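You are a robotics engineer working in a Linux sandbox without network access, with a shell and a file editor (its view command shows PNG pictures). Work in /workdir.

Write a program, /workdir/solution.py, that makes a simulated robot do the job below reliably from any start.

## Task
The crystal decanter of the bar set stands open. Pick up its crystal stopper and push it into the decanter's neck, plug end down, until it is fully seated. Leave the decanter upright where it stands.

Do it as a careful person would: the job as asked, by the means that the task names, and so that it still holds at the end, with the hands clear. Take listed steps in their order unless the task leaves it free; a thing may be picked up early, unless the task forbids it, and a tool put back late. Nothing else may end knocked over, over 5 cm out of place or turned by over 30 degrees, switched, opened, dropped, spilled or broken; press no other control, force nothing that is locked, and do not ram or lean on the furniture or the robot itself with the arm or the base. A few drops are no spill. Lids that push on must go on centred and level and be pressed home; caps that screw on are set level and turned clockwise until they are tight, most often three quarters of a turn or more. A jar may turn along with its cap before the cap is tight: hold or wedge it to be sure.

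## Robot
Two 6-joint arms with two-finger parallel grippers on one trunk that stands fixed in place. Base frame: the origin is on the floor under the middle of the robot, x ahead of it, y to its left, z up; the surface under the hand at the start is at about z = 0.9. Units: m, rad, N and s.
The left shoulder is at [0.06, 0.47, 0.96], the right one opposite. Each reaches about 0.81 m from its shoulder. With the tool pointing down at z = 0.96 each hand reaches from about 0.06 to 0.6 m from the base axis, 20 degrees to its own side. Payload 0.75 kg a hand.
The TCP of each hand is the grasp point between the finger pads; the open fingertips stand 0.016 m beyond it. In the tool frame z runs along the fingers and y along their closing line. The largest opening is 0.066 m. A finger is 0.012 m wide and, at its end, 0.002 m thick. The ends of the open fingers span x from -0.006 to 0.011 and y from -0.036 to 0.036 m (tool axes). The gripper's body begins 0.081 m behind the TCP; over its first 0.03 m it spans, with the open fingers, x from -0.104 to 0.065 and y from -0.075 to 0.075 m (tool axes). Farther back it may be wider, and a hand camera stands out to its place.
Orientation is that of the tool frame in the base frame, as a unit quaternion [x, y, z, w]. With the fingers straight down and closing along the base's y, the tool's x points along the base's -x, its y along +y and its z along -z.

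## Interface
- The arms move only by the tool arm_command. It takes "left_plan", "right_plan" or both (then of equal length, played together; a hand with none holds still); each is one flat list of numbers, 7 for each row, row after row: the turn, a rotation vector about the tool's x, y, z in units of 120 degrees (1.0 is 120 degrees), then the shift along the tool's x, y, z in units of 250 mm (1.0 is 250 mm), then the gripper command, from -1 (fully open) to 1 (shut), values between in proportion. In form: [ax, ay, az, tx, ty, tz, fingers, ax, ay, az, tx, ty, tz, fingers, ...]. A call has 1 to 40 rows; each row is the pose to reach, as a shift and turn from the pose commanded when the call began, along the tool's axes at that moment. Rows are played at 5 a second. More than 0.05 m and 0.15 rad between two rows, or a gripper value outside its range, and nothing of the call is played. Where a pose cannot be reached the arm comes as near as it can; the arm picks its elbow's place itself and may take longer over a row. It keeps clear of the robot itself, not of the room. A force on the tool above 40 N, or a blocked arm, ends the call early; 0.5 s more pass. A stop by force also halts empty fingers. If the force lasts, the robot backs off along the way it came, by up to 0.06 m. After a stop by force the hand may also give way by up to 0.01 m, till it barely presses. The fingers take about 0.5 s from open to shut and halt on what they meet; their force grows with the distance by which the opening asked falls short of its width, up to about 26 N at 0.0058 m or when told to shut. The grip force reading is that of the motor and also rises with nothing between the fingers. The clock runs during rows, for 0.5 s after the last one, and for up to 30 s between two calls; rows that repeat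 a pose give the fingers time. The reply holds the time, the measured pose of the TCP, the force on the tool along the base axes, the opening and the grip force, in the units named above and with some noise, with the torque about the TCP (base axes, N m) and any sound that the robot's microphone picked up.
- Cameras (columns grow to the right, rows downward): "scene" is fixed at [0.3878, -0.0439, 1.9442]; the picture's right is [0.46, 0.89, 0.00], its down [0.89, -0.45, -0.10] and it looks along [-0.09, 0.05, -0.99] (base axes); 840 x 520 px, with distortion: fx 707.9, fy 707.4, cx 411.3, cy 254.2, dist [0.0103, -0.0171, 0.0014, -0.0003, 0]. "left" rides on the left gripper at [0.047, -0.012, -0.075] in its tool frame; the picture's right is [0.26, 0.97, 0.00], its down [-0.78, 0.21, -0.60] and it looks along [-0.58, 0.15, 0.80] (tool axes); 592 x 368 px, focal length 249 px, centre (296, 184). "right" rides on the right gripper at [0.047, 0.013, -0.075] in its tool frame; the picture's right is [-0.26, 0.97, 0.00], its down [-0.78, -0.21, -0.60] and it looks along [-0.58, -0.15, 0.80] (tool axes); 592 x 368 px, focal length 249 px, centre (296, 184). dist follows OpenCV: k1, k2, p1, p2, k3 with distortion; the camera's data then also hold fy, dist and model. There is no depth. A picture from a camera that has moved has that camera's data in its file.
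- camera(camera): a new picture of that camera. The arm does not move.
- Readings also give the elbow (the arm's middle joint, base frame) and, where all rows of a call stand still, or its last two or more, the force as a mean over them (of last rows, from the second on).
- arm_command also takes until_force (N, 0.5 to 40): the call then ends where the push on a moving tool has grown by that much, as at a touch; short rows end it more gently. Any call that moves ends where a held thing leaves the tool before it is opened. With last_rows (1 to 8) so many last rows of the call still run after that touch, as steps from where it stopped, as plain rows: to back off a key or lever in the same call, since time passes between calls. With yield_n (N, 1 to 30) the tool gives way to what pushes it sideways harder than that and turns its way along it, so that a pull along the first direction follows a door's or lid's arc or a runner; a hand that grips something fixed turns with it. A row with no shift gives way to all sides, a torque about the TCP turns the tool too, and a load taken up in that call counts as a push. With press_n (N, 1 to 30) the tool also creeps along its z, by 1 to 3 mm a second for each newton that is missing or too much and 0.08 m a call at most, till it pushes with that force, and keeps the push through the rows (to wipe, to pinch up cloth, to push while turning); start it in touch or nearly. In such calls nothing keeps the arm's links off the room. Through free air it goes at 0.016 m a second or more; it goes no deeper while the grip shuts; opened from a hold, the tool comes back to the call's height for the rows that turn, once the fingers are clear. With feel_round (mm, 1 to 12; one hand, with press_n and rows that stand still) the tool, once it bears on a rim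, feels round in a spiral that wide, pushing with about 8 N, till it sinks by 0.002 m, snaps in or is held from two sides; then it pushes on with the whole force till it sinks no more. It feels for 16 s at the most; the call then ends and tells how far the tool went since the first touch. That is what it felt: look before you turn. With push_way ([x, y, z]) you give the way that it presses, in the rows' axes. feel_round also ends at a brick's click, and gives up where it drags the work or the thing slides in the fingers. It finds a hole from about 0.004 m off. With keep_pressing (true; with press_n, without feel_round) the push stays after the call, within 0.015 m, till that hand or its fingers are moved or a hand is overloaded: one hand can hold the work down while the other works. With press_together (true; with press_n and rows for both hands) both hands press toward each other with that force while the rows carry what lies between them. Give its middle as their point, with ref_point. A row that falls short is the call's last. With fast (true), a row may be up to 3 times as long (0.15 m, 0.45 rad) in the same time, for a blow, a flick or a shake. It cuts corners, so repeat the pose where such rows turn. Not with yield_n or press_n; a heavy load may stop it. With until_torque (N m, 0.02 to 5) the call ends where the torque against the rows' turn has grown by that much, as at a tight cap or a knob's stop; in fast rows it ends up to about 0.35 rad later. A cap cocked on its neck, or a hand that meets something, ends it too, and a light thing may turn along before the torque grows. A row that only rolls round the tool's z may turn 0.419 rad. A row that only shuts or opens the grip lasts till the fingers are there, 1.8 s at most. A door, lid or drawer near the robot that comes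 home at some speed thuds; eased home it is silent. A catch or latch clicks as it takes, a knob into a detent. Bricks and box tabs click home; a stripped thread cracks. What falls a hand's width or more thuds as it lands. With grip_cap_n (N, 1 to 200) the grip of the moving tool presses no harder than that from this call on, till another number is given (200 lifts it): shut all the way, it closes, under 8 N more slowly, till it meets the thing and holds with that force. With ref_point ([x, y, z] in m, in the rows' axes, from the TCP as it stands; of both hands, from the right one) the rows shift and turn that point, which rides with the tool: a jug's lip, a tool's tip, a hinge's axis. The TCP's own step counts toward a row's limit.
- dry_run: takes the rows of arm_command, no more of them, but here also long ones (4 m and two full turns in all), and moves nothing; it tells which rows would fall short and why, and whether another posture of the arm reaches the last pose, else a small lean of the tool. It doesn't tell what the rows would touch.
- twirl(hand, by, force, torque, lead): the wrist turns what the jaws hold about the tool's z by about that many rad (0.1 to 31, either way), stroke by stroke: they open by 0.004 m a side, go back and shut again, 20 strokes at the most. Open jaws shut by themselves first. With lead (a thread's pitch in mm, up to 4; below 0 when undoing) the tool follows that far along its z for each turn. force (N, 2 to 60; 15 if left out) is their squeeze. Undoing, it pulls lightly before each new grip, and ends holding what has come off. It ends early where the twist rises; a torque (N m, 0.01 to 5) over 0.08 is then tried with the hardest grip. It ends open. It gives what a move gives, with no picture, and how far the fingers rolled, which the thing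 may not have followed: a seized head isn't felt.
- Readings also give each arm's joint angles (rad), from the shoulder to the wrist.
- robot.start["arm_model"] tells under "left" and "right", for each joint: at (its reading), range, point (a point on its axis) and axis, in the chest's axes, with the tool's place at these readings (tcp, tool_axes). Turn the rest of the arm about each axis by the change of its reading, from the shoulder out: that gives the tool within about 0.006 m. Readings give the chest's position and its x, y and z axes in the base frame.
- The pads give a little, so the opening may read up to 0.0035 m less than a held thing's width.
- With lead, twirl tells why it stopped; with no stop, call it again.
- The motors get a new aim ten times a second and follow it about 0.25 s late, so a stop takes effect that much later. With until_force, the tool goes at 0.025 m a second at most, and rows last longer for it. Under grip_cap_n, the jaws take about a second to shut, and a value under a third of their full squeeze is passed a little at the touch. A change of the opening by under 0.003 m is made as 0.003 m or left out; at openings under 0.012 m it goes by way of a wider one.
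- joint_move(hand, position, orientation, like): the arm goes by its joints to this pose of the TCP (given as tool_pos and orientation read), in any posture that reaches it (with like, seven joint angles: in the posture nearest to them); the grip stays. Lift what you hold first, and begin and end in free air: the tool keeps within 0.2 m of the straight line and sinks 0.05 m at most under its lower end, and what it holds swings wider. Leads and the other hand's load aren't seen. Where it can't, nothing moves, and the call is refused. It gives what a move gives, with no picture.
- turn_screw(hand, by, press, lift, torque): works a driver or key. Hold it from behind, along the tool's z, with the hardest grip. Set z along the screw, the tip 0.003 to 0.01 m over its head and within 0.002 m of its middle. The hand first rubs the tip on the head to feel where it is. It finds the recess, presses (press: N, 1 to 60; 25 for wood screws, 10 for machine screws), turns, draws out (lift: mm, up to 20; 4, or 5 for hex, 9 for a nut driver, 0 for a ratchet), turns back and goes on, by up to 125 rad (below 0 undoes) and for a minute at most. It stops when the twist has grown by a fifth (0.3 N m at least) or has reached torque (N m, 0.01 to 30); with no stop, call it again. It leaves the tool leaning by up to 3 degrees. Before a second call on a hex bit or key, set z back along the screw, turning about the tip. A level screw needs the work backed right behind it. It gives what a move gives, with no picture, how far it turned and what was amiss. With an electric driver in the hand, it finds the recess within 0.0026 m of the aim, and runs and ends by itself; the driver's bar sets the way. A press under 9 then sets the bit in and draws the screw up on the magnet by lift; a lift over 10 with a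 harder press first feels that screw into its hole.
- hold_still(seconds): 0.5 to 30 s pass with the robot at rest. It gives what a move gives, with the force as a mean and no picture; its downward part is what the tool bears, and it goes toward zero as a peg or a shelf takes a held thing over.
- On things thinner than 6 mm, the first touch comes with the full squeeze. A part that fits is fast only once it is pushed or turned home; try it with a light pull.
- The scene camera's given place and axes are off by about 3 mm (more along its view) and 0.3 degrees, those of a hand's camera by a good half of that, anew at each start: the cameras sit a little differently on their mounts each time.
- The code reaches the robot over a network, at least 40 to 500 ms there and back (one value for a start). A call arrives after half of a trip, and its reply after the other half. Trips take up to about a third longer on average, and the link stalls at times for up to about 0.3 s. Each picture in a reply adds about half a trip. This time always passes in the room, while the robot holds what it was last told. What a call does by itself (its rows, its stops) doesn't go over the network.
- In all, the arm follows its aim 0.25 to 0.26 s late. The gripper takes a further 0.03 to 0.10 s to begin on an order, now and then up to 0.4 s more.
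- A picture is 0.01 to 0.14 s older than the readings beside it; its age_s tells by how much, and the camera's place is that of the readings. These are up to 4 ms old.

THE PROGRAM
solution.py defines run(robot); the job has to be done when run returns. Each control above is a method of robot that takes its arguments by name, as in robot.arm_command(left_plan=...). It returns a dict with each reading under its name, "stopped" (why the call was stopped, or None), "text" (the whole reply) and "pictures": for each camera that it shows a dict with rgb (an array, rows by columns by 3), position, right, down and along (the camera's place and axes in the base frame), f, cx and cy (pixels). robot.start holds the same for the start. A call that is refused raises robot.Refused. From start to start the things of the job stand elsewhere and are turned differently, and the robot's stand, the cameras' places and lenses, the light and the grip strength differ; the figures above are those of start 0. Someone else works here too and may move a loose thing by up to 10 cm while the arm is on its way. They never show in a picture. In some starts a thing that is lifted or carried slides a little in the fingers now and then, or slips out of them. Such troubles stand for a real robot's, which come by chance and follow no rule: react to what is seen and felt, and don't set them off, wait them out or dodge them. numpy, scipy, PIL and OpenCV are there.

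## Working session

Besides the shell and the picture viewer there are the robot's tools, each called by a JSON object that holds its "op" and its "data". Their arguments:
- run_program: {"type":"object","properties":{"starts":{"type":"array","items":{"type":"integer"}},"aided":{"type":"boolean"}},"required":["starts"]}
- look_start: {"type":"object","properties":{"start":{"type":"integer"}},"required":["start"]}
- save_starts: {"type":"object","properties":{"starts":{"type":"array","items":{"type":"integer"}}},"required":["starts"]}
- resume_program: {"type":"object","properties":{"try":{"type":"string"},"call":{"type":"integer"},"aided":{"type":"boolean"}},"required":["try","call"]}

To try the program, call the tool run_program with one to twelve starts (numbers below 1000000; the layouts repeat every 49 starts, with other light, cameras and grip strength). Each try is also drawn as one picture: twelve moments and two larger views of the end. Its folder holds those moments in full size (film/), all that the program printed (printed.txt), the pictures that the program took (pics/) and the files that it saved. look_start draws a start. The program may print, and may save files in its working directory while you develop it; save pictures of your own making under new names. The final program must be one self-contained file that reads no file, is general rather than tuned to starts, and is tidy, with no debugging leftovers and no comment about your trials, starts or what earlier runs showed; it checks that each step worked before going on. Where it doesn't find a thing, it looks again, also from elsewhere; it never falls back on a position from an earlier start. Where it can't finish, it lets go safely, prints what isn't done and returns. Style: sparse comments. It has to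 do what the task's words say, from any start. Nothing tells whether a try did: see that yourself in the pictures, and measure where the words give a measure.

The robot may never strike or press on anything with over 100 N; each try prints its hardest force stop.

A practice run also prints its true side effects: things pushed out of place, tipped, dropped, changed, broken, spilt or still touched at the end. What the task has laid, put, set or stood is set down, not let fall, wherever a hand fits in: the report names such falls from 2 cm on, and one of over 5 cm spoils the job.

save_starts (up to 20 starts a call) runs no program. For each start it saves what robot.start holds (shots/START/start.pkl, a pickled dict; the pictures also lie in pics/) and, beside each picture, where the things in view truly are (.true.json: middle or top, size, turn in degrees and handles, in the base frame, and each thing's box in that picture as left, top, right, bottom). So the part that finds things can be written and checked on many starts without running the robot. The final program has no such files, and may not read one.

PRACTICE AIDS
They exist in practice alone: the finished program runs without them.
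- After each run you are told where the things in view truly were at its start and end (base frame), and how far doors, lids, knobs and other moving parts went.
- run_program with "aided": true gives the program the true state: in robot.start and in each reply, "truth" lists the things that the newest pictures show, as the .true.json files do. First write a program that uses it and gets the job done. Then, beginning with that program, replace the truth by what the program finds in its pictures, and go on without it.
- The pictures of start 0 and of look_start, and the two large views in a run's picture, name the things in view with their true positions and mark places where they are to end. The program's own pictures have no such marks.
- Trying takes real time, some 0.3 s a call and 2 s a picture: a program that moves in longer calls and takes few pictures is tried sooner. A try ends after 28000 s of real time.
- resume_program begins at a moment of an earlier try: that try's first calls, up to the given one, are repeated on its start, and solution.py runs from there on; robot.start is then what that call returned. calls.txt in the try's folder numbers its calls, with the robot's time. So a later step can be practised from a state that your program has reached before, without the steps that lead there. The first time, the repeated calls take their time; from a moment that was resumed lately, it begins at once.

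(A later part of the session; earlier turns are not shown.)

```bash
cd /workdir && wc -l src/*.py && cat src/f_job.py
```

```text
  126 src/a_geom.py
  213 src/b_vision.py
  169 src/c_search.py
  284 src/d_arm.py
  278 src/e_plan.py
  316 src/f_job.py
 1386 total


# ---------------------------------------------------------------- the job

SWEEP = [(0.42, 0.1), (0.42, -0.1), (0.5, 0.25), (0.35, -0.22), (0.55, 0.0), (0.3, 0.2), (0.45, 0.4), (0.45, -0.35)]
ENTERED = 0.006
PROBES = np.array([0, 0, 0, 2, -2, 4, -4, 6, -6]) * MM
MOST_STEPS, MOST_TROUBLES, MOST_SEARCHES = 70, 14, 4
JOINT_SPEEDS = np.array([0.35, 0.35, 0.45, 0.7, 0.7, 0.7])


class Job:
    def __init__(self, robot):
        self.link, self.room = Link(robot), Room()
        self.hands = [Hand(self.link, name) for name in ("left", "right")]
        self.first_scene = self.open_scene = self.scene = self.plan = None
        self.sure_of_decanter, self.near_mouth, self.vain_searches = False, False, 0

    @property
    def holder(self):
        return next((hand for hand in self.hands if hand.held is not None), None)

    def travel(self, hand, goal):
        for other in self.hands:
            if other is not hand:
                self.park(other)
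        self.move(hand, goal)

    def move(self, hand, goal):
        route, path = self.room.route(hand, hand.within_reach(goal)), []
        speeds = JOINT_SPEEDS * (1 if hand.held is None else 0.7)
        for start, step in zip(route, np.diff(route, axis=0)):
            if step.any():
                path += list(start + step * eased(np.abs(step / speeds).max())[:, None])
        hand.follow(path)

    def park(self, hand):
        home = hand.arm.shoulder + (0.22, 0, 0.24)
        if norm(hand.tool[:3, 3] - home) > 0.1:
            self.move(hand, pointing(home, 0, 0))
        if hand.grip == SHUT and hand.held is None:
            hand.set_grip(OPEN)

    def inspect(self, target, nearest=0.18):
        """A hand's view of a point, from a lookout at which the hand can place itself if there is one."""
        lookouts = [item for hand in self.hands for item in self.room.lookouts(hand, target, nearest)]
        lookouts.sort(key=lambda item: item[0])
        skipped = 5 * self.vain_searches
        for count, (_, hand, tool) in enumerate((lookouts[skipped:] + lookouts[:skipped])[:16:3]):
            self.travel(hand, tool)
            view = hand.look(self.scene)
            if view.placed or hand.calibrated and count:
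                return view
        return None

    def leads(self, shape, families):
        """Points at which the shape may be, each with the view that suggests it."""
        if shape is STOPPER:
            yield from ((spot, self.scene) for spot in newcomers(self.scene, self.first_scene)[:4])
        rests = np.vstack([family[::2] for family in families[:3]])
        for view in itertools.chain([self.scene], (self.inspect(np.array([*spot, TABLE + 0.05])) for spot in SWEEP)):
            for place, score in search(shape, view, rests)[:3] if view else ():
                if score > 0.15:
                    yield middle_of(shape, place), view

    def locate(self, shape, families):
        """The shape's pose, once a hand's view bears it out."""
        tried = []
        for spot, view in self.leads(shape, families):
            fresh = sum(norm(spot - other) < 0.03 for other in tried) < (1 if view is self.scene else 2)
            if fresh and (self.vain_searches or lookup(self.room.inland, spot) > 0):
                tried.append(spot)
                closer = self.inspect(spot)
                place, score = identify(shape, [closer, view], families, spot) if closer else (None, 0)
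                if score > (0.24 if shape is STOPPER else 0.18):
                    return place
        self.vain_searches += 1
        raise Trouble(f"the {'stopper' if shape is STOPPER else 'decanter'} can't be found")

    def on_decanter(self):
        """The stopper's pose if it is in the decanter's neck or on its lip."""
        room, scene = self.room, self.link.view("scene")
        seat = scene.silhouette(STOPPER, shifted(room.decanter, UP * (LIP - SEAT_DEPTH)))
        if changes(scene, self.open_scene)[seat].sum() < 0.3 * seat.sum():
            return None
        view = self.inspect(room.decanter[:3, 3] + UP * (LIP + 0.015), nearest=0.1)
        if view is None:
            return None
        fits, depths = [], [(SEAT_DEPTH, 2)] if self.link.snapped else [(SEAT_DEPTH + 0.005, 2), (0.01, 2), (0, 4)]
        for (depth, spread), yaw in itertools.product(depths, range(0, 90, 15)):
            place = pose(room.decanter[:3, 3] + UP * (LIP - depth)) @ turned(UP, yaw * DEG)
            place, score = room.fit_stopper(view, place, freedoms(spread, spread, 3, spread, spread, 5))
            fits.append((place, score * glassiness(STOPPER, view, place)))
        place, score = ranked(fits)[0]
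        return place if score > (0.13 if self.link.snapped else 0.22) else None

    def survey(self):
        """Find the decanter and the stopper afresh."""
        room = self.room
        for hand in self.hands:
            self.park(hand)
        self.scene = self.link.view("scene")
        self.first_scene = self.first_scene or self.scene
        room.decanter, room.stopper, self.sure_of_decanter = None, None, False
        room.decanter = self.locate(DECANTER, [UPRIGHT])
        if self.open_scene and (self.near_mouth or self.vain_searches):
            room.stopper = self.on_decanter()
        if room.stopper is None:
            room.stopper, self.open_scene = self.locate(STOPPER, RESTS), self.scene
        room.chart(self.scene)
        self.sure_of_decanter, self.vain_searches = True, 0

    def doubt_decanter(self, reason):
        self.sure_of_decanter = False
        raise Trouble(reason)

    def watch(self):
        """Notice if someone has moved the decanter, and roughly where to."""
        room, scene = self.room, self.link.view("scene")
        if uncovered(DECANTER, room.decanter, scene, self.scene) > 0.1:
            fits = search(DECANTER, scene, UPRIGHT[::2], room.decanter[:2, 3], (0.12, 0.12))
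            room.decanter = ranked(fits + [(room.decanter, 0.15)])[0][0]
            self.doubt_decanter("the decanter has been moved")

    def pick(self, hand, grasp):
        room = self.room
        firsts = np.array([backed(room.stopper @ grasp, back) for back in (0.15, 0.12, 0.09, APPROACH)])
        self.travel(hand, firsts[np.isfinite(room.strain(hand, firsts)).argmax()])
        self.watch()
        room.failed_grasps.append(room.stopper @ grasp)
        across = np.diag([0.3, 1.2, 0.3]) @ (room.stopper @ grasp)[:3, :3].T
        for back, spread, reference in ((APPROACH, 5, self.scene), (0.03, 3, self.scene), (0, 1.5, None)):
            view = hand.look(reference)
            freedom = freedoms(spread, spread, 0 if view.placed else spread, yaw=spread)
            place, score = room.fit_stopper(view, room.stopper, freedom)
            if score < 0.22:
                self.near_mouth = False
                raise Trouble("the stopper is not where it was")
            room.stopper = place
            hand.settle(backed(place @ grasp, back), across, tries=3 if back else 1)
        hand.set_grip(SHUT)
        if not HEAD_WIDTH - 0.005 < hand.width < HEAD_WIDTH + 0.003:
            raise Trouble("the fingers did not close on the stopper's head")
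        room.failed_grasps.pop()
        place, room.stopper, self.link.snapped = room.stopper, None, False
        hand.held, self.near_mouth = inv(hand.tool) @ place, place[2, 3] > TABLE + LIP / 2
        if self.near_mouth:
            hand.rise(0.06)
            hand.look()
            return
        before = middle_of(STOPPER, hand.held)
        hand.line(shifted(hand.tool, UP * 0.04))
        hand.look()
        if norm(middle_of(STOPPER, hand.held) - before) > 0.012:
            self.set_down(hand, place)
            raise Trouble("the stopper slid in the fingers")

    def nudge(self):
        """Push a stopper that no hand can grasp to a better place."""
        hand, first, last = self.plan.shove()
        self.travel(hand, shifted(first, UP * 0.2))
        hand.look(self.scene)
        hand.set_grip(SHUT)
        hand.line(shifted(first, UP * 0.04))
        hand.line(first, 0.03)
        self.room.stopper = None
        hand.line(last, 0.025, touching=True)
        hand.line(shifted(between(hand.tool, first, 0.1), UP * 0.2))

    def release(self, hand):
        hand.set_grip(OPEN)
        hand.rise(0.045)
        hand.line(backed(hand.tool, 0.03))

    def set_down(self, hand, stand):
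        self.travel(hand, shifted(stand, UP * 0.06) @ inv(hand.held))
        hand.look(self.scene)
        hand.line(shifted(stand, UP * 0.012) @ inv(hand.held))
        for depth in (0.008, 0.02, 0.03):
            hand.line(shifted(stand, -UP * depth) @ inv(hand.held), 0.02, touching=True)
            if hand.load[2, 3] - stand[2, 3] > 0.005 - depth:
                break
        hand.relax()
        self.release(hand)
        self.room.stopper = stand if hand.hold_seen and lean_of(stand) < 5 * DEG else None

    def insert(self, hand):
        """Bring the plug over the mouth and lower it gently into the neck."""
        room, views = self.room, []
        mouth = room.insertion(hand, hand.held)[1]

        def aim(rise, offset=0.0):
            onward = -hand.tool[:3, 0] * (1, 1, 0)
            place = room.decanter[:3, 3] + UP * (LIP + rise) + onward / norm(onward) * offset
            return pose(place, mouth[:3, :3]) @ inv(hand.held)

        def line_up(rise, offset=0.0):
            views.append(hand.look())
            if not hand.hold_seen:
                raise Trouble("the stopper sits askew in the fingers")
            if len(views) <= 3:
                room.decanter = fit_shape(DECANTER, views, room.decanter, freedoms(2, 2, 2))[0]
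            place, score = fit_shape(DECANTER, views[-1:], room.decanter, freedoms(2, 2))
            if score > 0.2:
                room.decanter = place
            hand.settle(aim(rise, offset), np.diag([1, 1, 0.3]), tries=3)

        self.travel(hand, room.sighting(hand, aim(OVERHEAD)))
        self.watch()
        views.append(hand.look(self.scene))
        room.decanter, score = fit_shape(DECANTER, views, room.decanter, freedoms(4, 4, 0 if views[0].placed else 3))
        if score < 0.18:
            self.doubt_decanter("the decanter is not where it was")
        cost, mouth = room.insertion(hand, hand.held)
        if not (hand.hold_seen and np.isfinite(cost)):
            raise Trouble("the stopper has turned in the fingers")
        self.near_mouth = True
        self.move(hand, aim(OVERHEAD))
        line_up(HOVER)
        for offset in PROBES:
            line_up(CLOSE, offset)
            for _ in range(2):
                hand.line(aim(-0.012, offset), 0.015, touching=True)
                if room.depth(hand.load) >= ENTERED:
                    return
            # The plug rests on the lip, whose height tells how far off the lip is along the line of sight.
            sight = room.decanter[:3, 3] + UP * LIP - views[-1].pose[:3, 3]
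            higher = np.clip(hand.load[2, 3] + 0.0007 - room.decanter[2, 3] - LIP, -0.003, 0.006)
            room.decanter = shifted(room.decanter, sight * higher / sight[2])
            hand.line(aim(HOVER), 0.03)
        self.doubt_decanter("the plug did not find the mouth")

    def press(self, hand):
        """Push the plug home till it snaps, let go, and look at it."""
        room = self.room
        hand.line(shifted(hand.tool, UP * min(room.depth(hand.load) - SEAT_DEPTH - 0.004, -0.004)), 0.02, touching=True)
        gliding = min(hand.push, 13)
        for force in (13, 18, 22):
            hand.bear_down(gliding + force)
            if self.link.snapped or room.depth(hand.load) > SEAT_DEPTH + 0.007:
                break
        # A plug that has shot past its seat snaps into it on the way back.
        deepest = hand.tool
        for height in np.arange(0.003, 0.016, 0.003):
            if not self.link.snapped:
                hand.line(shifted(deepest, UP * height), 0.01, touching=True)
                hand.relax()
        if not self.link.snapped:
            self.doubt_decanter("the plug did not snap home")
        self.release(hand)
        room.stopper = self.on_decanter()

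    def withdraw(self):
        """After a failed step, lift the hands off whatever they are near."""
        self.room.stopper = None
        for hand in self.hands:
            if hand.held is not None:
                hand.relax()
            elif hand.grip == SHUT and hand.width > 0.01:
                hand.set_grip(OPEN)
            if hand.tool[2, 3] < TABLE + LIP + 0.09:
                hand.rise(0.06)

    def finish(self):
        if self.holder:
            self.set_down(self.holder, self.plan.refuge(self.holder))
        for hand in self.hands:
            self.park(hand)

    def step(self):
        """Do what is due next; True once the stopper is seated."""
        room, hand = self.room, self.holder
        if self.sure_of_decanter:
            self.watch()
        if hand is None:
            if room.stopper is None or not self.sure_of_decanter:
                self.survey()
            if self.link.snapped and room.depth(room.stopper) > SEAT_DEPTH / 2:
                return True
            self.plan = Plan(room, self.hands)
            if grasp := self.plan.grasp(room.stopper):
                self.pick(*grasp)
            else:
                self.nudge()
        elif not (self.sure_of_decanter and hand.hold_seen):
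            self.set_down(hand, self.plan.refuge(hand))
        elif (stand := self.plan.stand(hand)) is not None:
            self.set_down(hand, stand)
        else:
            self.insert(hand)
            self.press(hand)
        return False


def attempt(action, tries=1):
    """The action's result, or None if it ran into trouble each time."""
    for _ in range(tries):
        try:
            return action()
        except Trouble as trouble:
            print(f"Trouble: {trouble}.")
    return None


def run(robot):
    job = Job(robot)
    seated, troubles = False, 0
    for _ in range(MOST_STEPS):
        seated = attempt(job.step)
        if seated is None:
            troubles += 1
            attempt(job.withdraw, tries=2)
        if seated or troubles == MOST_TROUBLES or job.vain_searches == MOST_SEARCHES:
            break
    attempt(job.finish, tries=3)
    print("The stopper is seated." if seated else "Not done: the stopper is not seated in the decanter.")
```

```bash
cd /workdir && cat src/d_arm.py src/e_plan.py
```

```text
# ---------------------------------------------------------------- arms

OPEN, SHUT = -1.0, 1.0
UPPER_ARM, ELBOW_OFFSET, FOREARM, WRIST_TO_TCP = 0.3, 0.0596, 0.3, 0.2
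# Half the dead band that friction gives each joint, and how far gravity lets each sink (rad).
FRICTION = np.array([3.5, 14, 5, 4, 5, 5]) * 1e-3
SAG = np.array([0, 14, 6, 0, 1, 0]) * 1e-3
# Spread of the errors in the six joint readings, the arm's place and the camera's turn; their drift between looks.
ERROR_SPREAD = np.r_[np.array([0.8, 0.4, 0.4, 3, 1.5, 2]) * DEG, np.array([5, 5, 2]) * MM, [0.3 * DEG] * 3]
ERROR_DRIFT = np.r_[[0.06 * DEG] * 3, [0.12 * DEG] * 3, [0.5 * MM] * 3, [0] * 3]
# Spheres (x, y, z, radius) round an open finger, and round the gripper with its camera and the wrist.
FINGER_SPHERES = np.array([(3, 37, 10, 8), (0, 43, -10, 14), (-5, 50, -35, 20), (-8, 55, -62, 24)]) * MM
BODY_SPHERES = np.array([(x, y, -100, 30) for x in (-78, -20, 38) for y in (-50, 0, 50)]
                        + [(47, 0, -80, 30), (-115, 0, -105, 38), (0, 0, -150, 50), (0, 0, -200, 50)]) * MM
OPEN_HAND, SHUT_HAND = (np.vstack([finger, finger * (1, -1, 1, 1), BODY_SPHERES])
                        for finger in (FINGER_SPHERES, FINGER_SPHERES - (0, 0.033, 0, 0)))


def pointing(place, heading, tilt):
    """A tool pose with a level closing line, the fingers tilted from straight down toward heading."""
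    return pose(place, about(UP, heading) @ about(LEFT, np.pi - tilt))


def step_between(first, second):
    return np.r_[second[:3, 3] - first[:3, 3], rotvec(second @ inv(first))]


def between(first, second, share):
    return twist(step_between(first, second) * share, first[:3, 3]) @ first


def eased(seconds):
    count = int(5 * seconds) + 2
    shares = np.arange(1, count + 1) / count
    return shares - 0.7 * np.sin(2 * np.pi * shares) / (2 * np.pi)


class Arm:
    """Kinematics of one arm: waist, shoulder, elbow and a spherical wrist. Takes stacks of poses, too."""

    def __init__(self, start, name):
        model = start["arm_model"][name]
        self.shoulder = np.add(model["point"][1], start["chest position"])
        self.sense = np.sign(model["axis"][0][2])
        self.limits = np.delete(np.array(model["range"]), 2, axis=0)

    def chain(self, q):
        """The tool's pose and the elbow's place."""
        q = np.moveaxis(q, -1, 0)
        upper = about(UP, self.sense * q[0]) @ about(LEFT, q[1])
        fore = upper @ about(LEFT, q[2])
        axes = fore @ about(UP, self.sense * q[3]) @ about(LEFT, q[4]) @ about(UP, self.sense * q[5])
        elbow = self.shoulder + upper @ np.array([ELBOW_OFFSET, 0, UPPER_ARM])
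        return pose(elbow + FOREARM * fore[..., 2] + WRIST_TO_TCP * axes[..., 2], axes), elbow

    def forward(self, q):
        return self.chain(q)[0]

    def joints(self, tool):
        """Elbow up and wrist bent forward; a pose too far away gives the stretched arm."""
        x, y, z = np.moveaxis(tool[..., :3, 3] - WRIST_TO_TCP * tool[..., :3, 2] - self.shoulder, -1, 0)
        upper, kink = np.hypot(UPPER_ARM, ELBOW_OFFSET), np.arctan2(ELBOW_OFFSET, UPPER_ARM)
        bend = np.arccos(np.clip((x * x + y * y + z * z - upper ** 2 - FOREARM ** 2) / (2 * upper * FOREARM), -1, 1))
        lift = np.arctan2(np.hypot(x, y), z) - np.arctan2(FOREARM * np.sin(bend), upper + FOREARM * np.cos(bend))
        heading = np.arctan2(y, x)
        wrist = about(LEFT, -lift - bend) @ about(UP, -heading) @ tool[..., :3, :3]
        return np.stack([self.sense * heading, lift - kink, bend + kink,
                         self.sense * np.arctan2(wrist[..., 1, 2], wrist[..., 0, 2]), lean_of(wrist),
                         self.sense * np.arctan2(wrist[..., 2, 1], -wrist[..., 2, 0])], -1)

    def heading(self, points):
        return np.arctan2(points[..., 1] - self.shoulder[1], points[..., 0] - self.shoulder[0])

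    def ease(self, q):
        """The least margin, in rad, to the joints' stops and the singular postures, where friction reads as force."""
        stops = np.minimum(q - self.limits[:, 0], self.limits[:, 1] - q).min(-1)
        return np.minimum(stops, np.minimum(2 * (q[..., 2] - 0.75), q[..., 4] - 0.2))


class Link:
    """The robot's controls and its ear: the plug snaps as it goes home and pops as it comes loose."""

    def __init__(self, robot):
        self.robot, self.start, self.snapped = robot, robot.start, False

    def call(self, control, **arguments):
        try:
            reply = getattr(self.robot, control)(**arguments)
        except self.robot.Refused as refusal:
            raise Trouble(f"a call was refused ({refusal})") from refusal
        for sound in re.findall(r"snap|click|pop", " ".join(re.findall(r"heard:.*", reply["text"]))):
            self.snapped = sound != "pop"
        return reply

    def view(self, camera):
        return View(self.call("camera", camera=camera)["pictures"][camera])


class Hand:
    """One arm with its gripper and camera. Poses are readings less the errors that the camera has shown."""

    def __init__(self, link, name):
        self.link, self.name, self.arm = link, name, Arm(link.start, name)
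        self.note(link.start)
        self.grip, self.held, self.hold_seen, self.calibrated = OPEN, None, False, False
        self.error, self.covariance = np.zeros(12), np.diag(ERROR_SPREAD ** 2)
        self.view = View(link.start["pictures"][name])
        self.mount, self.mount_known = inv(self.tool) @ self.view.pose, False
        self.command = self.leading(self.q)

    def note(self, reply):
        axes = Rotation.from_quat(reply[self.name + "_orientation"]).as_matrix()
        self.q = self.arm.joints(pose(reply[self.name + "_tool_pos"], axes))
        self.width, self.push = reply[self.name + "_width"], reply[self.name + "_wrist_force"][2]

    @property
    def tool(self):
        return self.forward(self.q)

    @property
    def lead(self):
        """Where each joint's command lies in its dead band, from -1 to 1."""
        return (self.arm.joints(self.command) - self.q + SAG) / FRICTION

    @property
    def gripping(self):
        return self.grip == SHUT and self.width > 0.5 * HEAD_WIDTH

    @property
    def load(self):
        return self.tool @ self.held

    def leading(self, q, lead=0):
        return self.arm.forward(q - SAG + FRICTION * lead)

    def forward(self, q):
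        return shifted(self.arm.forward(q + self.error[:6]), self.error[6:9])

    def joints(self, tool):
        return self.arm.joints(shifted(tool, -self.error[6:9])) - self.error[:6]

    def camera(self, error):
        return shifted(self.arm.forward(self.q + error[:6]), error[6:9]) @ pose(axes=rot(error[9:])) @ self.mount

    def spheres(self, q, shape=OPEN_HAND):
        """Centres and radii of spheres round the hand and the forearm at these joint angles."""
        tool, elbow = self.arm.chain(q + self.error[:6])
        hand = shape[:, :3] @ np.swapaxes(tool[..., :3, :3], -1, -2) + tool[..., None, :3, 3]
        wrist = hand[..., -1:, :]
        forearm = wrist + (elbow[..., None, :] - wrist) * np.array([[0.2], [0.4], [0.6]])
        return np.concatenate([hand, forearm], -2) + self.error[6:9], np.r_[shape[:, 3], [0.045] * 3]

    def play(self, commands, **options):
        """Send command poses as rows; gives the reason for an early stop, or None."""
        for first in range(0, len(commands), 40):
            rows = []
            for command in commands[first:first + 40]:
                step = inv(self.command) @ command
                rows += [*(rotvec(step) / (120 * DEG)), *(step[:3, 3] / 0.25), self.grip]
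            reply = self.link.call("arm_command", **{self.name + "_plan": np.array(rows).tolist()}, **options)
            self.note(reply)
            stopped = reply["stopped"] or ("out of reach" if "out of reach" in reply["text"] else None)
            self.command = self.leading(self.q) if stopped else command
            if self.held is not None and not self.gripping:
                self.held = None
                raise Trouble("the stopper slipped out of the fingers")
            if stopped:
                return stopped
        return None

    def follow(self, path, touching=False):
        """Run through joint angles, leading each joint by its sag and friction."""
        before, start, lead, commands = self.q, self.q, self.lead.clip(-1, 1), [self.command]
        for q in path:
            lead = np.clip(lead + (q - before) / 1e-3, -1, 1)
            goal, last = self.leading(q, lead), commands[-1]
            parts = int((norm(step_between(last, goal).reshape(2, 3)) / (0.045, 0.14)).max()) + 1
            commands += [between(last, goal, (k + 1) / parts) for k in range(parts)]
            before = q
        stopped = self.play(commands[1:] + commands[-1:])
        if touching:
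            return
        # The commanded pose can't be read, but in free air the arm rests within its dead band.
        lead = np.where((self.q - start) * lead > 3e-3, lead, self.lead.clip(-1, 1))
        self.command = self.leading(self.q, lead + 0.3 * (self.lead - lead).clip(-1, 1))
        if stopped or norm((self.tool - self.forward(before))[:3, 3]) > 0.05:
            raise Trouble(f"the {self.name} arm did not get there ({stopped or 'it lags behind'})")

    def line(self, tool, speed=0.05, touching=False):
        step = step_between(self.tool, tool)
        seconds = max(norm(step[:3]) / speed, norm(step[3:]) / 0.3)
        path = self.joints(np.array([between(self.tool, tool, share) for share in eased(seconds)]))
        if self.arm.ease(path[-1]) < min(-0.05, self.arm.ease(self.q)):
            raise Trouble(f"the {self.name} arm is at the end of its reach")
        self.follow(path, touching)

    def settle(self, tool, weights, tries):
        """Creep up on a pose till the miss along the base axes, times the weights, is under a millimetre."""
        for _ in range(tries):
            miss = step_between(self.tool, tool)
            if norm(weights @ miss[:3]) < MM and norm(miss[3:]) < 0.8 * DEG:
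                return
            self.line(tool, 0.04)
        if norm(weights @ step_between(self.tool, tool)[:3]) > 0.008:
            raise Trouble(f"the {self.name} arm does not settle")

    def within_reach(self, tool):
        """The pose, drawn in toward the shoulder if it lies beyond the arm's reach."""
        tools = pose((self.arm.shoulder - tool[:3, 3]) * (1, 1, 0) * np.linspace(0, 0.12, 25)[:, None]) @ tool
        return tools[self.arm.ease(self.joints(tools)).clip(None, 0).argmax()]

    def rise(self, height):
        """Go straight up, correcting the drift on the way."""
        start = self.tool
        for share in (0.2, 0.5, 1):
            self.line(self.within_reach(shifted(start, UP * height * share)), 0.04)

    def relax(self):
        """Stop pushing, without moving."""
        self.play([between(self.command, self.leading(self.q), share) for share in (0.25, 0.5, 0.75, 1, 1)])

    def set_grip(self, grip):
        self.grip, self.held = grip, None
        self.play([self.command] * 5)

    def bear_down(self, reading):
        """Push straight down till the force reads this much; the arm then gives way by itself."""
        rows = [shifted(self.command, -UP * depth) for depth in np.arange(0.003, 0.075, 0.003)]
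        if not self.play(rows, until_force=float(np.clip(reading - self.push, 2, 40))):
            self.relax()

    def look(self, reference=None):
        """Take a picture; if it shows enough of the table, learn from it where the hand truly is."""
        view = self.link.view(self.name)
        view.pose = self.camera(self.error)
        if self.grip == OPEN and not self.mount_known:
            tool, score = fit(finger_edges, [view], self.tool, freedoms(2, 2, 2), self.tool[:3, 3])
            if score > 0.25:
                self.mount, self.mount_known = inv(tool) @ self.tool @ self.mount, True
                view.pose = self.camera(self.error)
        for side in (1, -1):
            ends = view.project(apply(self.tool, (FINGER + LEFT * (self.width / 2 - 0.034)) * (1, side, 1)))
            ends[[0, 3]] += 8 * (ends[[0, 3]] - ends[[1, 2]])
            cv2.fillPoly(view.clear, [ends.astype(np.int32)], 0)
            cv2.polylines(view.clear, [ends.astype(np.int32)], True, 0, 9)
        if self.held is not None:
            self.check_hold(view)
        view.placed, self.view = reference is not None and self.calibrate(view, reference), view
        return view

    def would_see(self, tool, points):
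        """Which points the camera would show from this tool pose, past the fingers and what they hold."""
        return self.view.shows(self.view.project(apply(self.view.pose @ inv(tool @ self.mount), points)))

    def calibrate(self, view, reference):
        """A Kalman update of the errors from the table's grain."""
        self.covariance = self.covariance + np.diag(ERROR_DRIFT ** 2)
        slopes = np.array([step_between(view.pose, self.camera(self.error + 1e-4 * way)) / 1e-4 for way in np.eye(12)])
        root = np.linalg.cholesky(self.covariance)
        match = register(view, reference, root.T @ slopes)
        if match:
            self.error, self.covariance = self.error + root @ match[0], root @ match[1] @ root.T
            view.pose, self.calibrated = self.camera(self.error), True
        return bool(match)

    def check_hold(self, view):
        """Measure how the stopper sits in the fingers, and blank it in the view."""
        tool = self.tool

        def refit(slide, pivot, x=0, z=0):
            freedom = freedoms(slide, 1, slide, 1, pivot, 1, axes=tool[:3, :3])
            place, score = fit_shape(STOPPER, [view], tool @ pose((x * MM, 0, z * MM)) @ self.held, freedom)
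            return place, score * (0.9 if x or z else 1)

        fits = [refit(2, 3), refit(5, 8)]
        if ranked(fits)[0][1] < 0.3:
            fits += [refit(4, 10, x, z) for x in (-12, 0, 12) for z in (-10, 0, 10, 20, 30)]
        place, score = ranked(fits)[0]
        self.hold_seen = score > 0.21
        if self.hold_seen:
            self.held = inv(tool) @ place
        view.cover(view.clear, STOPPER, tool @ self.held)


# ---------------------------------------------------------------- planning

CLUTTER_HEIGHT = 0.12
CLOSE, HOVER, OVERHEAD = 0.006, 0.012, 0.027
APPROACH = 0.06
REGRASP_COST = 1.0
STOPPER_RADII = np.array([0.04, 0.017])
# The stopper in the tool frame, for each angle between its axis and the fingers.
HOLDS = np.array([inv(pointing(UP * HEAD, 0, angle * DEG)) for angle in range(-140, 141, 5)])


def distances(mask):
    return cv2.distanceTransform(np.pad(mask, 1).astype(np.uint8), cv2.DIST_L2, 5)[1:-1, 1:-1] * CELL


def lookup(grid, points):
    index = np.rint((points[..., :2] - GRID[0, 0, :2]) / CELL).astype(int).clip(0, np.array(grid.shape) - 1)
    return grid[index[..., 0], index[..., 1]]


def stopper_centres(places):
    return places[..., None, :3, 3] + places[..., None, :3, 2] * np.array([[HEAD], [0.012]])


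class Room:
< truncated lines 312-323 >
            if place is not None:
                view.cover(ours, shape, place)
        ours = sample(cv2.erode(ours, np.ones((7, 7))), pixels) < 0.5
        wood = sample(view.wood * (1 - view.busy), pixels, cv2.BORDER_CONSTANT) > 0.5
        near = (norm(GRID - self.decanter[:3, 3]) < 0.12) & (GRID[..., 0] > self.decanter[0, 3] - 0.04)
        hue = sample(blur(view.tones, 2), pixels)[..., 2]
        wood &= np.abs(hue - np.median(hue[near & (wood | ours)])) < 0.12
        wood |= ours & (distances(~wood) < 0.05) & np.maximum.accumulate(wood & ~ours)
        labels = cv2.connectedComponents(cv2.medianBlur(wood.astype(np.uint8), 7))[1]
        bare = np.isin(labels, labels[near]) & (labels > 0)
        table = cv2.morphologyEx(np.maximum.accumulate(bare).astype(np.uint8), cv2.MORPH_CLOSE, np.ones((1, 41)))
        floor = (table == 0) & (GRID[..., 0] < 0.45)
        self.bare, self.inland, self.uncluttered = distances(bare), distances(~floor), distances(bare | ours | floor)

    def depth(self, stopper):
        """How far the plug is in the neck; negative if it is elsewhere."""
        foot = stopper[:3, 3] - self.decanter[:3, 3]
        return LIP - foot[2] if norm(foot[:2]) < 0.01 and foot[2] > LIP / 2 else -1.0

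    def fit_stopper(self, view, place, freedom):
        if self.decanter is not None and self.depth(place) > -0.005:
            view = view.without(DECANTER, self.decanter)
        return fit_shape(STOPPER, [view], place, freedom)

    def gaps(self, centres, radii):
        """The least gap between spheres and the decanter, and the least height over the table."""
        height = centres[..., 2] - TABLE
        if self.decanter is None:
            return (height - radii - LIP - 0.045).min(-1), (height - radii).min(-1)
        local = apply(inv(self.decanter), centres)
        body = norm((np.abs(local) - (0.045, 0.045, 0.155)).clip(0))
        neck = np.hypot((norm(local[..., :2]) - 0.029).clip(0), (local[..., 2] - LIP).clip(0))
        return (np.minimum(body, neck) - radii).min(-1), (height - radii).min(-1)

    def stopper_gap(self, centres, radii):
        """The least gap between spheres and the stopper, which may be on the decanter while its place is not known."""
        if self.stopper is None and self.decanter is None:
            return np.inf
        place = shifted(self.decanter, UP * (LIP - 0.01)) if self.stopper is None else self.stopper
        return ((norm(centres[..., None, :] - stopper_centres(place)) - STOPPER_RADII).min(-1) - radii).min(-1)

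    def hazard(self, points):
        """A rough chance that the stopper, dropped from these points, bounces off the table or into the clutter."""
        bounce = 0.01 + 0.25 * (points[..., 2] - TABLE - 0.03).clip(0)
        return np.exp(-lookup(self.inland, points) / bounce) + 0.3 * np.exp(-lookup(self.bare, points) / bounce)

    def doubt(self, centres, radii):
        """How deep the spheres may reach into clutter, whose height is not known."""
        beside = radii + 0.01 - lookup(self.uncluttered, centres)
        return np.minimum(beside, TABLE + CLUTTER_HEIGHT + radii - centres[..., 2]).clip(0).max(-1)

    def strain(self, hand, tools, shape=OPEN_HAND):
        """The cost of tool poses: high near the arm's limits and near things, infinite where they can't be taken."""
        cost = np.full(tools.shape[:-2], np.inf)
        able = lean_of(tools) > 114 * DEG
        q = hand.joints(tools[able])
        ease = hand.arm.ease(q)
        able[able], q, ease = ease > 0.1, q[ease > 0.1], ease[ease > 0.1]
        centres, radii = hand.spheres(q, shape)
        gap, height = self.gaps(centres, radii)
        body = (centres[..., 2] - radii - TABLE)[:, 2 * len(FINGER_SPHERES):].min(-1)
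        gap = np.minimum(gap, 2 * body)
        value = (0.12 / (ease - 0.07)) ** 2 + 0.1 * (q[:, 3] + q[:, 5]) ** 2
        value += (0.015 / np.maximum(gap, MM)) ** 2 + (self.doubt(centres, radii) / 0.018) ** 2
        cost[able] = np.where((gap > 0.008) & (height > 0.002), value, np.inf)
        return cost

    def clearance(self, hand, q):
        """At these joint angles: the least gap between the arm with its load and anything known, and the doubt."""
        centres, radii = hand.spheres(q)
        if hand.held is not None:
            centres = np.concatenate([centres, stopper_centres(hand.forward(q) @ hand.held)], -2)
            radii = np.r_[radii, STOPPER_RADII]
        gap = np.minimum(*self.gaps(centres, radii))
        if hand.held is None:
            gap = np.minimum(gap, self.stopper_gap(centres, radii))
        return gap, self.doubt(centres, radii)

    def route(self, hand, goal):
        """Joint angles to pass on the way to a tool pose: clear of things, short, and with a load over bare table."""
        ends = []
        for tool in (hand.tool, goal):
            inward = (hand.arm.shoulder - tool[:3, 3]) * (1, 1, 0)
            asides, rises = [inward * share for share in (0, 0.12, 0.3)], [0, 0.05, 0.12, 0.2]
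            if hand.held is not None:
                asides, rises = asides + [AHEAD * 0.04, AHEAD * 0.09, LEFT * 0.06, -LEFT * 0.06], rises + [-0.1, -0.17]
            q = hand.joints(pose([aside + UP * rise for aside in asides for rise in rises]) @ tool)
            able = (hand.arm.ease(q) > 0.05) & (self.clearance(hand, q)[0] > 0.02)
            ends.append(q[able | (np.arange(len(q)) == 0)])
        routes = np.array([[hand.q, first, second, ends[1][0]] for first, second in itertools.product(*ends)])
        steps = np.diff(routes, axis=1)
        q = (routes[:, :-1, None] + steps[:, :, None] * np.linspace(0, 1, 16)[:, None]).reshape(len(routes), -1, 6)
        gap, doubt = self.clearance(hand, q)
        shortfall = (np.minimum(gap[:, [0, -1]].min(1), 0.035) - gap.min(1)).clip(0)
        cost = norm(steps * (1, 1, 1, 0.3, 0.3, 0.1)).sum(1) + 0.05 * (norm(steps) > 0.01).sum(1)
        cost += 100 * shortfall + (shortfall / 0.005) ** 2 + 40 * (0.04 - gap).clip(0).mean(1) + 40 * doubt.max(1)
        if hand.held is not None:
            heads = stopper_centres(hand.forward(q) @ hand.held)[:, :, 0]
            cost += 100 * (self.hazard(heads[:, 1:]) * norm(np.diff(heads, axis=1))).sum(1)
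        best = cost.argmin()
        if shortfall[best] > 0.02 and gap[best].min() < 0.005:
            raise Trouble(f"the {hand.name} arm has no clear way")
        return routes[best]

    def grasps(self, stoppers, hold):
        """Tool poses for each of the head's four sides, kept off the table."""
        tools = stoppers[..., None, :, :] @ QUARTERS @ inv(hold)
        short = (TABLE + 0.024 + 0.03 * np.abs(tools[..., 2, 1]) - tools[..., 2, 3]).clip(0)
        return tools @ pose(-UP * (short / np.maximum(-tools[..., 2, 2], 0.5))[..., None])

    def grasp_costs(self, hand, stoppers, hold):
        tools = self.grasps(stoppers, hold)
        cost = self.strain(hand, tools) + 0.4 * ((lean_of(tools) / DEG - 150) / 30) ** 2
        failures = sum((norm(tools[..., :3, 3] - failed[:3, 3]) < 0.025)
                       & ((tools[..., :3, :3] * failed[:3, :3]).sum((-2, -1)) > 1 + 2 * np.cos(20 * DEG))
                       for failed in self.failed_grasps)
        cost += 3 * failures
        cost[(np.abs(tools[..., 2, 1]) > 0.65) | (failures > 1)] = np.inf
        able = np.isfinite(cost)
        cost[able] = np.maximum(cost[able], self.strain(hand, backed(tools[able], APPROACH)))
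        return cost

    def insertion(self, hand, hold, height=CLOSE):
        """The cost of inserting with this hold, and the stopper's pose with its foot level with the lip."""
        mouths = pose(self.decanter[:3, 3] + UP * LIP) @ turned(UP, np.arange(0, 360, 5) * DEG)
        angle = np.arctan2(-hold[0, 2], -hold[2, 2]) / DEG
        cost = self.strain(hand, shifted(mouths, UP * height) @ inv(hold))
        cost += 0.5 * ((angle - 35) / 25) ** 2 + (max(angle - 48, 0) / 7) ** 2
        return cost.min(), mouths[cost.argmin()]

    def sighting(self, hand, over_mouth):
        """A pose beside the mouth from which neither the fingers nor the held stopper hide the decanter."""
        around, distance, tilt = combinations(np.arange(0, 360, 20) * DEG, (0.07, 0.11), np.arange(0, 50, 10) * DEG)
        places = over_mouth[:3, 3] + about(UP, around) @ AHEAD * distance[:, None]
        tools = pointing(places, hand.arm.heading(places), tilt)
        skin = apply(self.decanter, np.vstack([circle(0, 44), circle(75, 44), circle(150, 44), circle(185, 28)]))
        shown = np.array([hand.would_see(tool, skin).mean() for tool in tools])
        way = norm(places - hand.tool[:3, 3]) + distance
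        cost = self.strain(hand, tools).clip(0, 99) + 10 * (0.8 - shown).clip(0) + 12 * self.hazard(places) + 10 * way
        return tools[np.argmin(cost + np.abs(np.pi - tilt - lean_of(over_mouth)))]

    def lookouts(self, hand, target, nearest):
        """Tool poses that show the target between and beyond the fingertips, with their costs."""
        swing, tilt, distance = combinations((0, -25, 25), (15, 30, 45), nearest * np.array([1, 4 / 3, 5 / 3]))
        tools = pointing(target, hand.arm.heading(target) + swing * DEG, tilt * DEG)
        tools = tools @ pose(AHEAD * 0.035 - UP * distance[:, None])
        way = norm(tools[:, :3, 3] - hand.tool[:3, 3])
        cost = self.strain(hand, tools) + distance + 0.005 * np.abs(tilt - 30) + 0.5 * way
        if self.decanter is not None and norm((target - self.decanter[:3, 3])[:2]) > 0.06:
            sight = ((tools @ hand.mount)[:, None, :3, 3] - target) * np.linspace(0.1, 1, 10)[:, None] + target
            cost += 30 * -self.gaps(sight, 0.035)[0].clip(None, 0)
        able = np.isfinite(cost) & (self.stopper_gap(*hand.spheres(hand.joints(tools))) > 0.02)
        return [(value, hand, tool) for value, tool in zip(cost[able], tools[able])]

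    def pushes(self, hand, way):
        """The cost of the best push of the stopper along a level way, and its first and last tool poses."""
        head = middle_of(STOPPER, self.stopper) * (1, 1, 0) + UP * (TABLE + 0.034)
        heading, tilt, back, aside = combinations(range(0, 360, 20), (0, 20, 40, 52), (0.05, 0.065, 0.085), (0, -1, 1))
        line = head + np.cross(UP, way) * 0.012 * aside[:, None]
        first, last = (pointing(line + way * reach, heading * DEG, tilt * DEG) for reach in (-back[:, None], 0.025))
        path = np.array([shifted(first, UP * 0.1), shifted(first, UP * 0.04), first, (first + last) / 2, last])
        cost = self.strain(hand, path, SHUT_HAND).max(0) + 10 * back + np.abs(aside)
        cost[(self.stopper_gap(*hand.spheres(hand.joints(path[:3]), SHUT_HAND)) < 0.003).any(0)] = np.inf
        best = cost.argmin()
        return cost[best], first[best], last[best]

    def stands(self):
        """Where the stopper could be set down: upright, or else lying, if it is not upright now."""
        spots = GRID[::6, ::6].reshape(-1, 3)
        spots = spots[(lookup(self.bare, spots) > 0.05) & (norm(spots - self.decanter[:3, 3]) > 0.115)]
        spots = spots[np.argsort(norm(spots - self.decanter[:3, 3]))[:100]]
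        rests, lean = resting(0, 15, 90), lean_of(self.stopper) / DEG
        if lean > 30:
            rests = np.vstack([rests, resting(102 if lean > 120 else 66.3, 30)])
        return (pose(spots * (1, 1, 0))[:, None] @ rests).reshape(-1, 4, 4)


class Plan:
    """The cheapest chain of grasps and set-downs that ends with the stopper over the decanter's mouth."""

    def __init__(self, room, hands):
        self.room, self.hands, self.stands = room, hands, np.vstack([room.stopper[None], room.stands()])
        self.options = list(itertools.product(hands, HOLDS))
        # Planning for a higher start leaves reach to spare for a hold that comes out a few degrees off.
        direct = np.array([room.insertion(*option, OVERHEAD)[0] for option in self.options])
        costs = np.array([room.grasp_costs(hand, self.stands, hold).min(-1) for hand, hold in self.options])
        rest = REGRASP_COST + 8 * room.hazard(self.stands[:, :3, 3] + UP * 0.15)
        self.onward, rest[0] = direct, np.inf
        for _ in range(3):
            self.after_stand = rest + (costs + self.onward[:, None]).min(0)
            self.onward = np.minimum(direct, (costs + self.after_stand).min(1))

    def costs(self, stopper):
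        lifted = shifted(stopper, UP * max(self.room.depth(stopper) + HOVER, 0))
        costs = np.array([self.room.grasp_costs(hand, lifted, hold) for hand, hold in self.options])
        return costs + self.onward[:, None]

    def grasp(self, stopper):
        """The hand to take the stopper with and the tool's pose in the stopper's frame, or None."""
        costs = self.costs(stopper)
        option, side = np.unravel_index(costs.argmin(), costs.shape)
        if not np.isfinite(costs.min()):
            return None
        hand, hold = self.options[option]
        return hand, inv(stopper) @ self.room.grasps(stopper, hold)[side]

    def shove(self):
        """The hand and the first and last tool poses of the push that best brings the stopper into the open."""
        room, best = self.room, (np.inf, None)
        middle = GRID.reshape(-1, 3)[np.argmax(room.bare.clip(0, 0.1) - 0.05 * norm(GRID - room.decanter[:3, 3]))]
        for way in about(UP, np.arange(0, 360, 20) * DEG) @ AHEAD:
            goal = shifted(room.stopper, way * 0.06)
            head = middle_of(STOPPER, goal)
            crowded = max(0.16 - norm((head - room.decanter[:3, 3])[:2]), 0)
            if room.gaps(stopper_centres(goal), STOPPER_RADII)[0] < -0.01 or lookup(room.inland, head) < 0.03:
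                continue
            value = min(self.costs(goal).min(), 15) + 100 * crowded + 40 * room.hazard(head) + 10 * norm(head - middle)
            for hand in self.hands:
                cost, first, last = room.pushes(hand, way)
                best = min(best, (value + cost, (hand, first, last)), key=lambda item: item[0])
        if best[1] is None:
            raise Trouble("no hand can get at the stopper")
        return best[1]

    def easiest(self, hand, extra):
        """The cost of the best stand for the held stopper, and that stand; where it came from, if none will do."""
        costs = self.room.grasp_costs(hand, self.stands, hand.held) + extra[:, None]
        costs[norm((self.stands - self.room.decanter)[:, :2, 3]) < 0.1] = np.inf
        stand, side = np.unravel_index(costs.argmin(), costs.shape)
        return costs.min(), self.stands[stand] @ QUARTERS[side]

    def refuge(self, hand):
        """Where to put the held stopper away, near to where it came from."""
        return self.easiest(hand, 10 * norm((self.stands - self.stands[0])[:, :3, 3]))[1]

    def stand(self, hand):
        """Where to set the held stopper down for another grasp; None if it had better go straight to the decanter."""
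        cost, stand = self.easiest(hand, self.after_stand.clip(0, 99))
        return None if self.room.insertion(hand, hand.held)[0] < cost else stand
```

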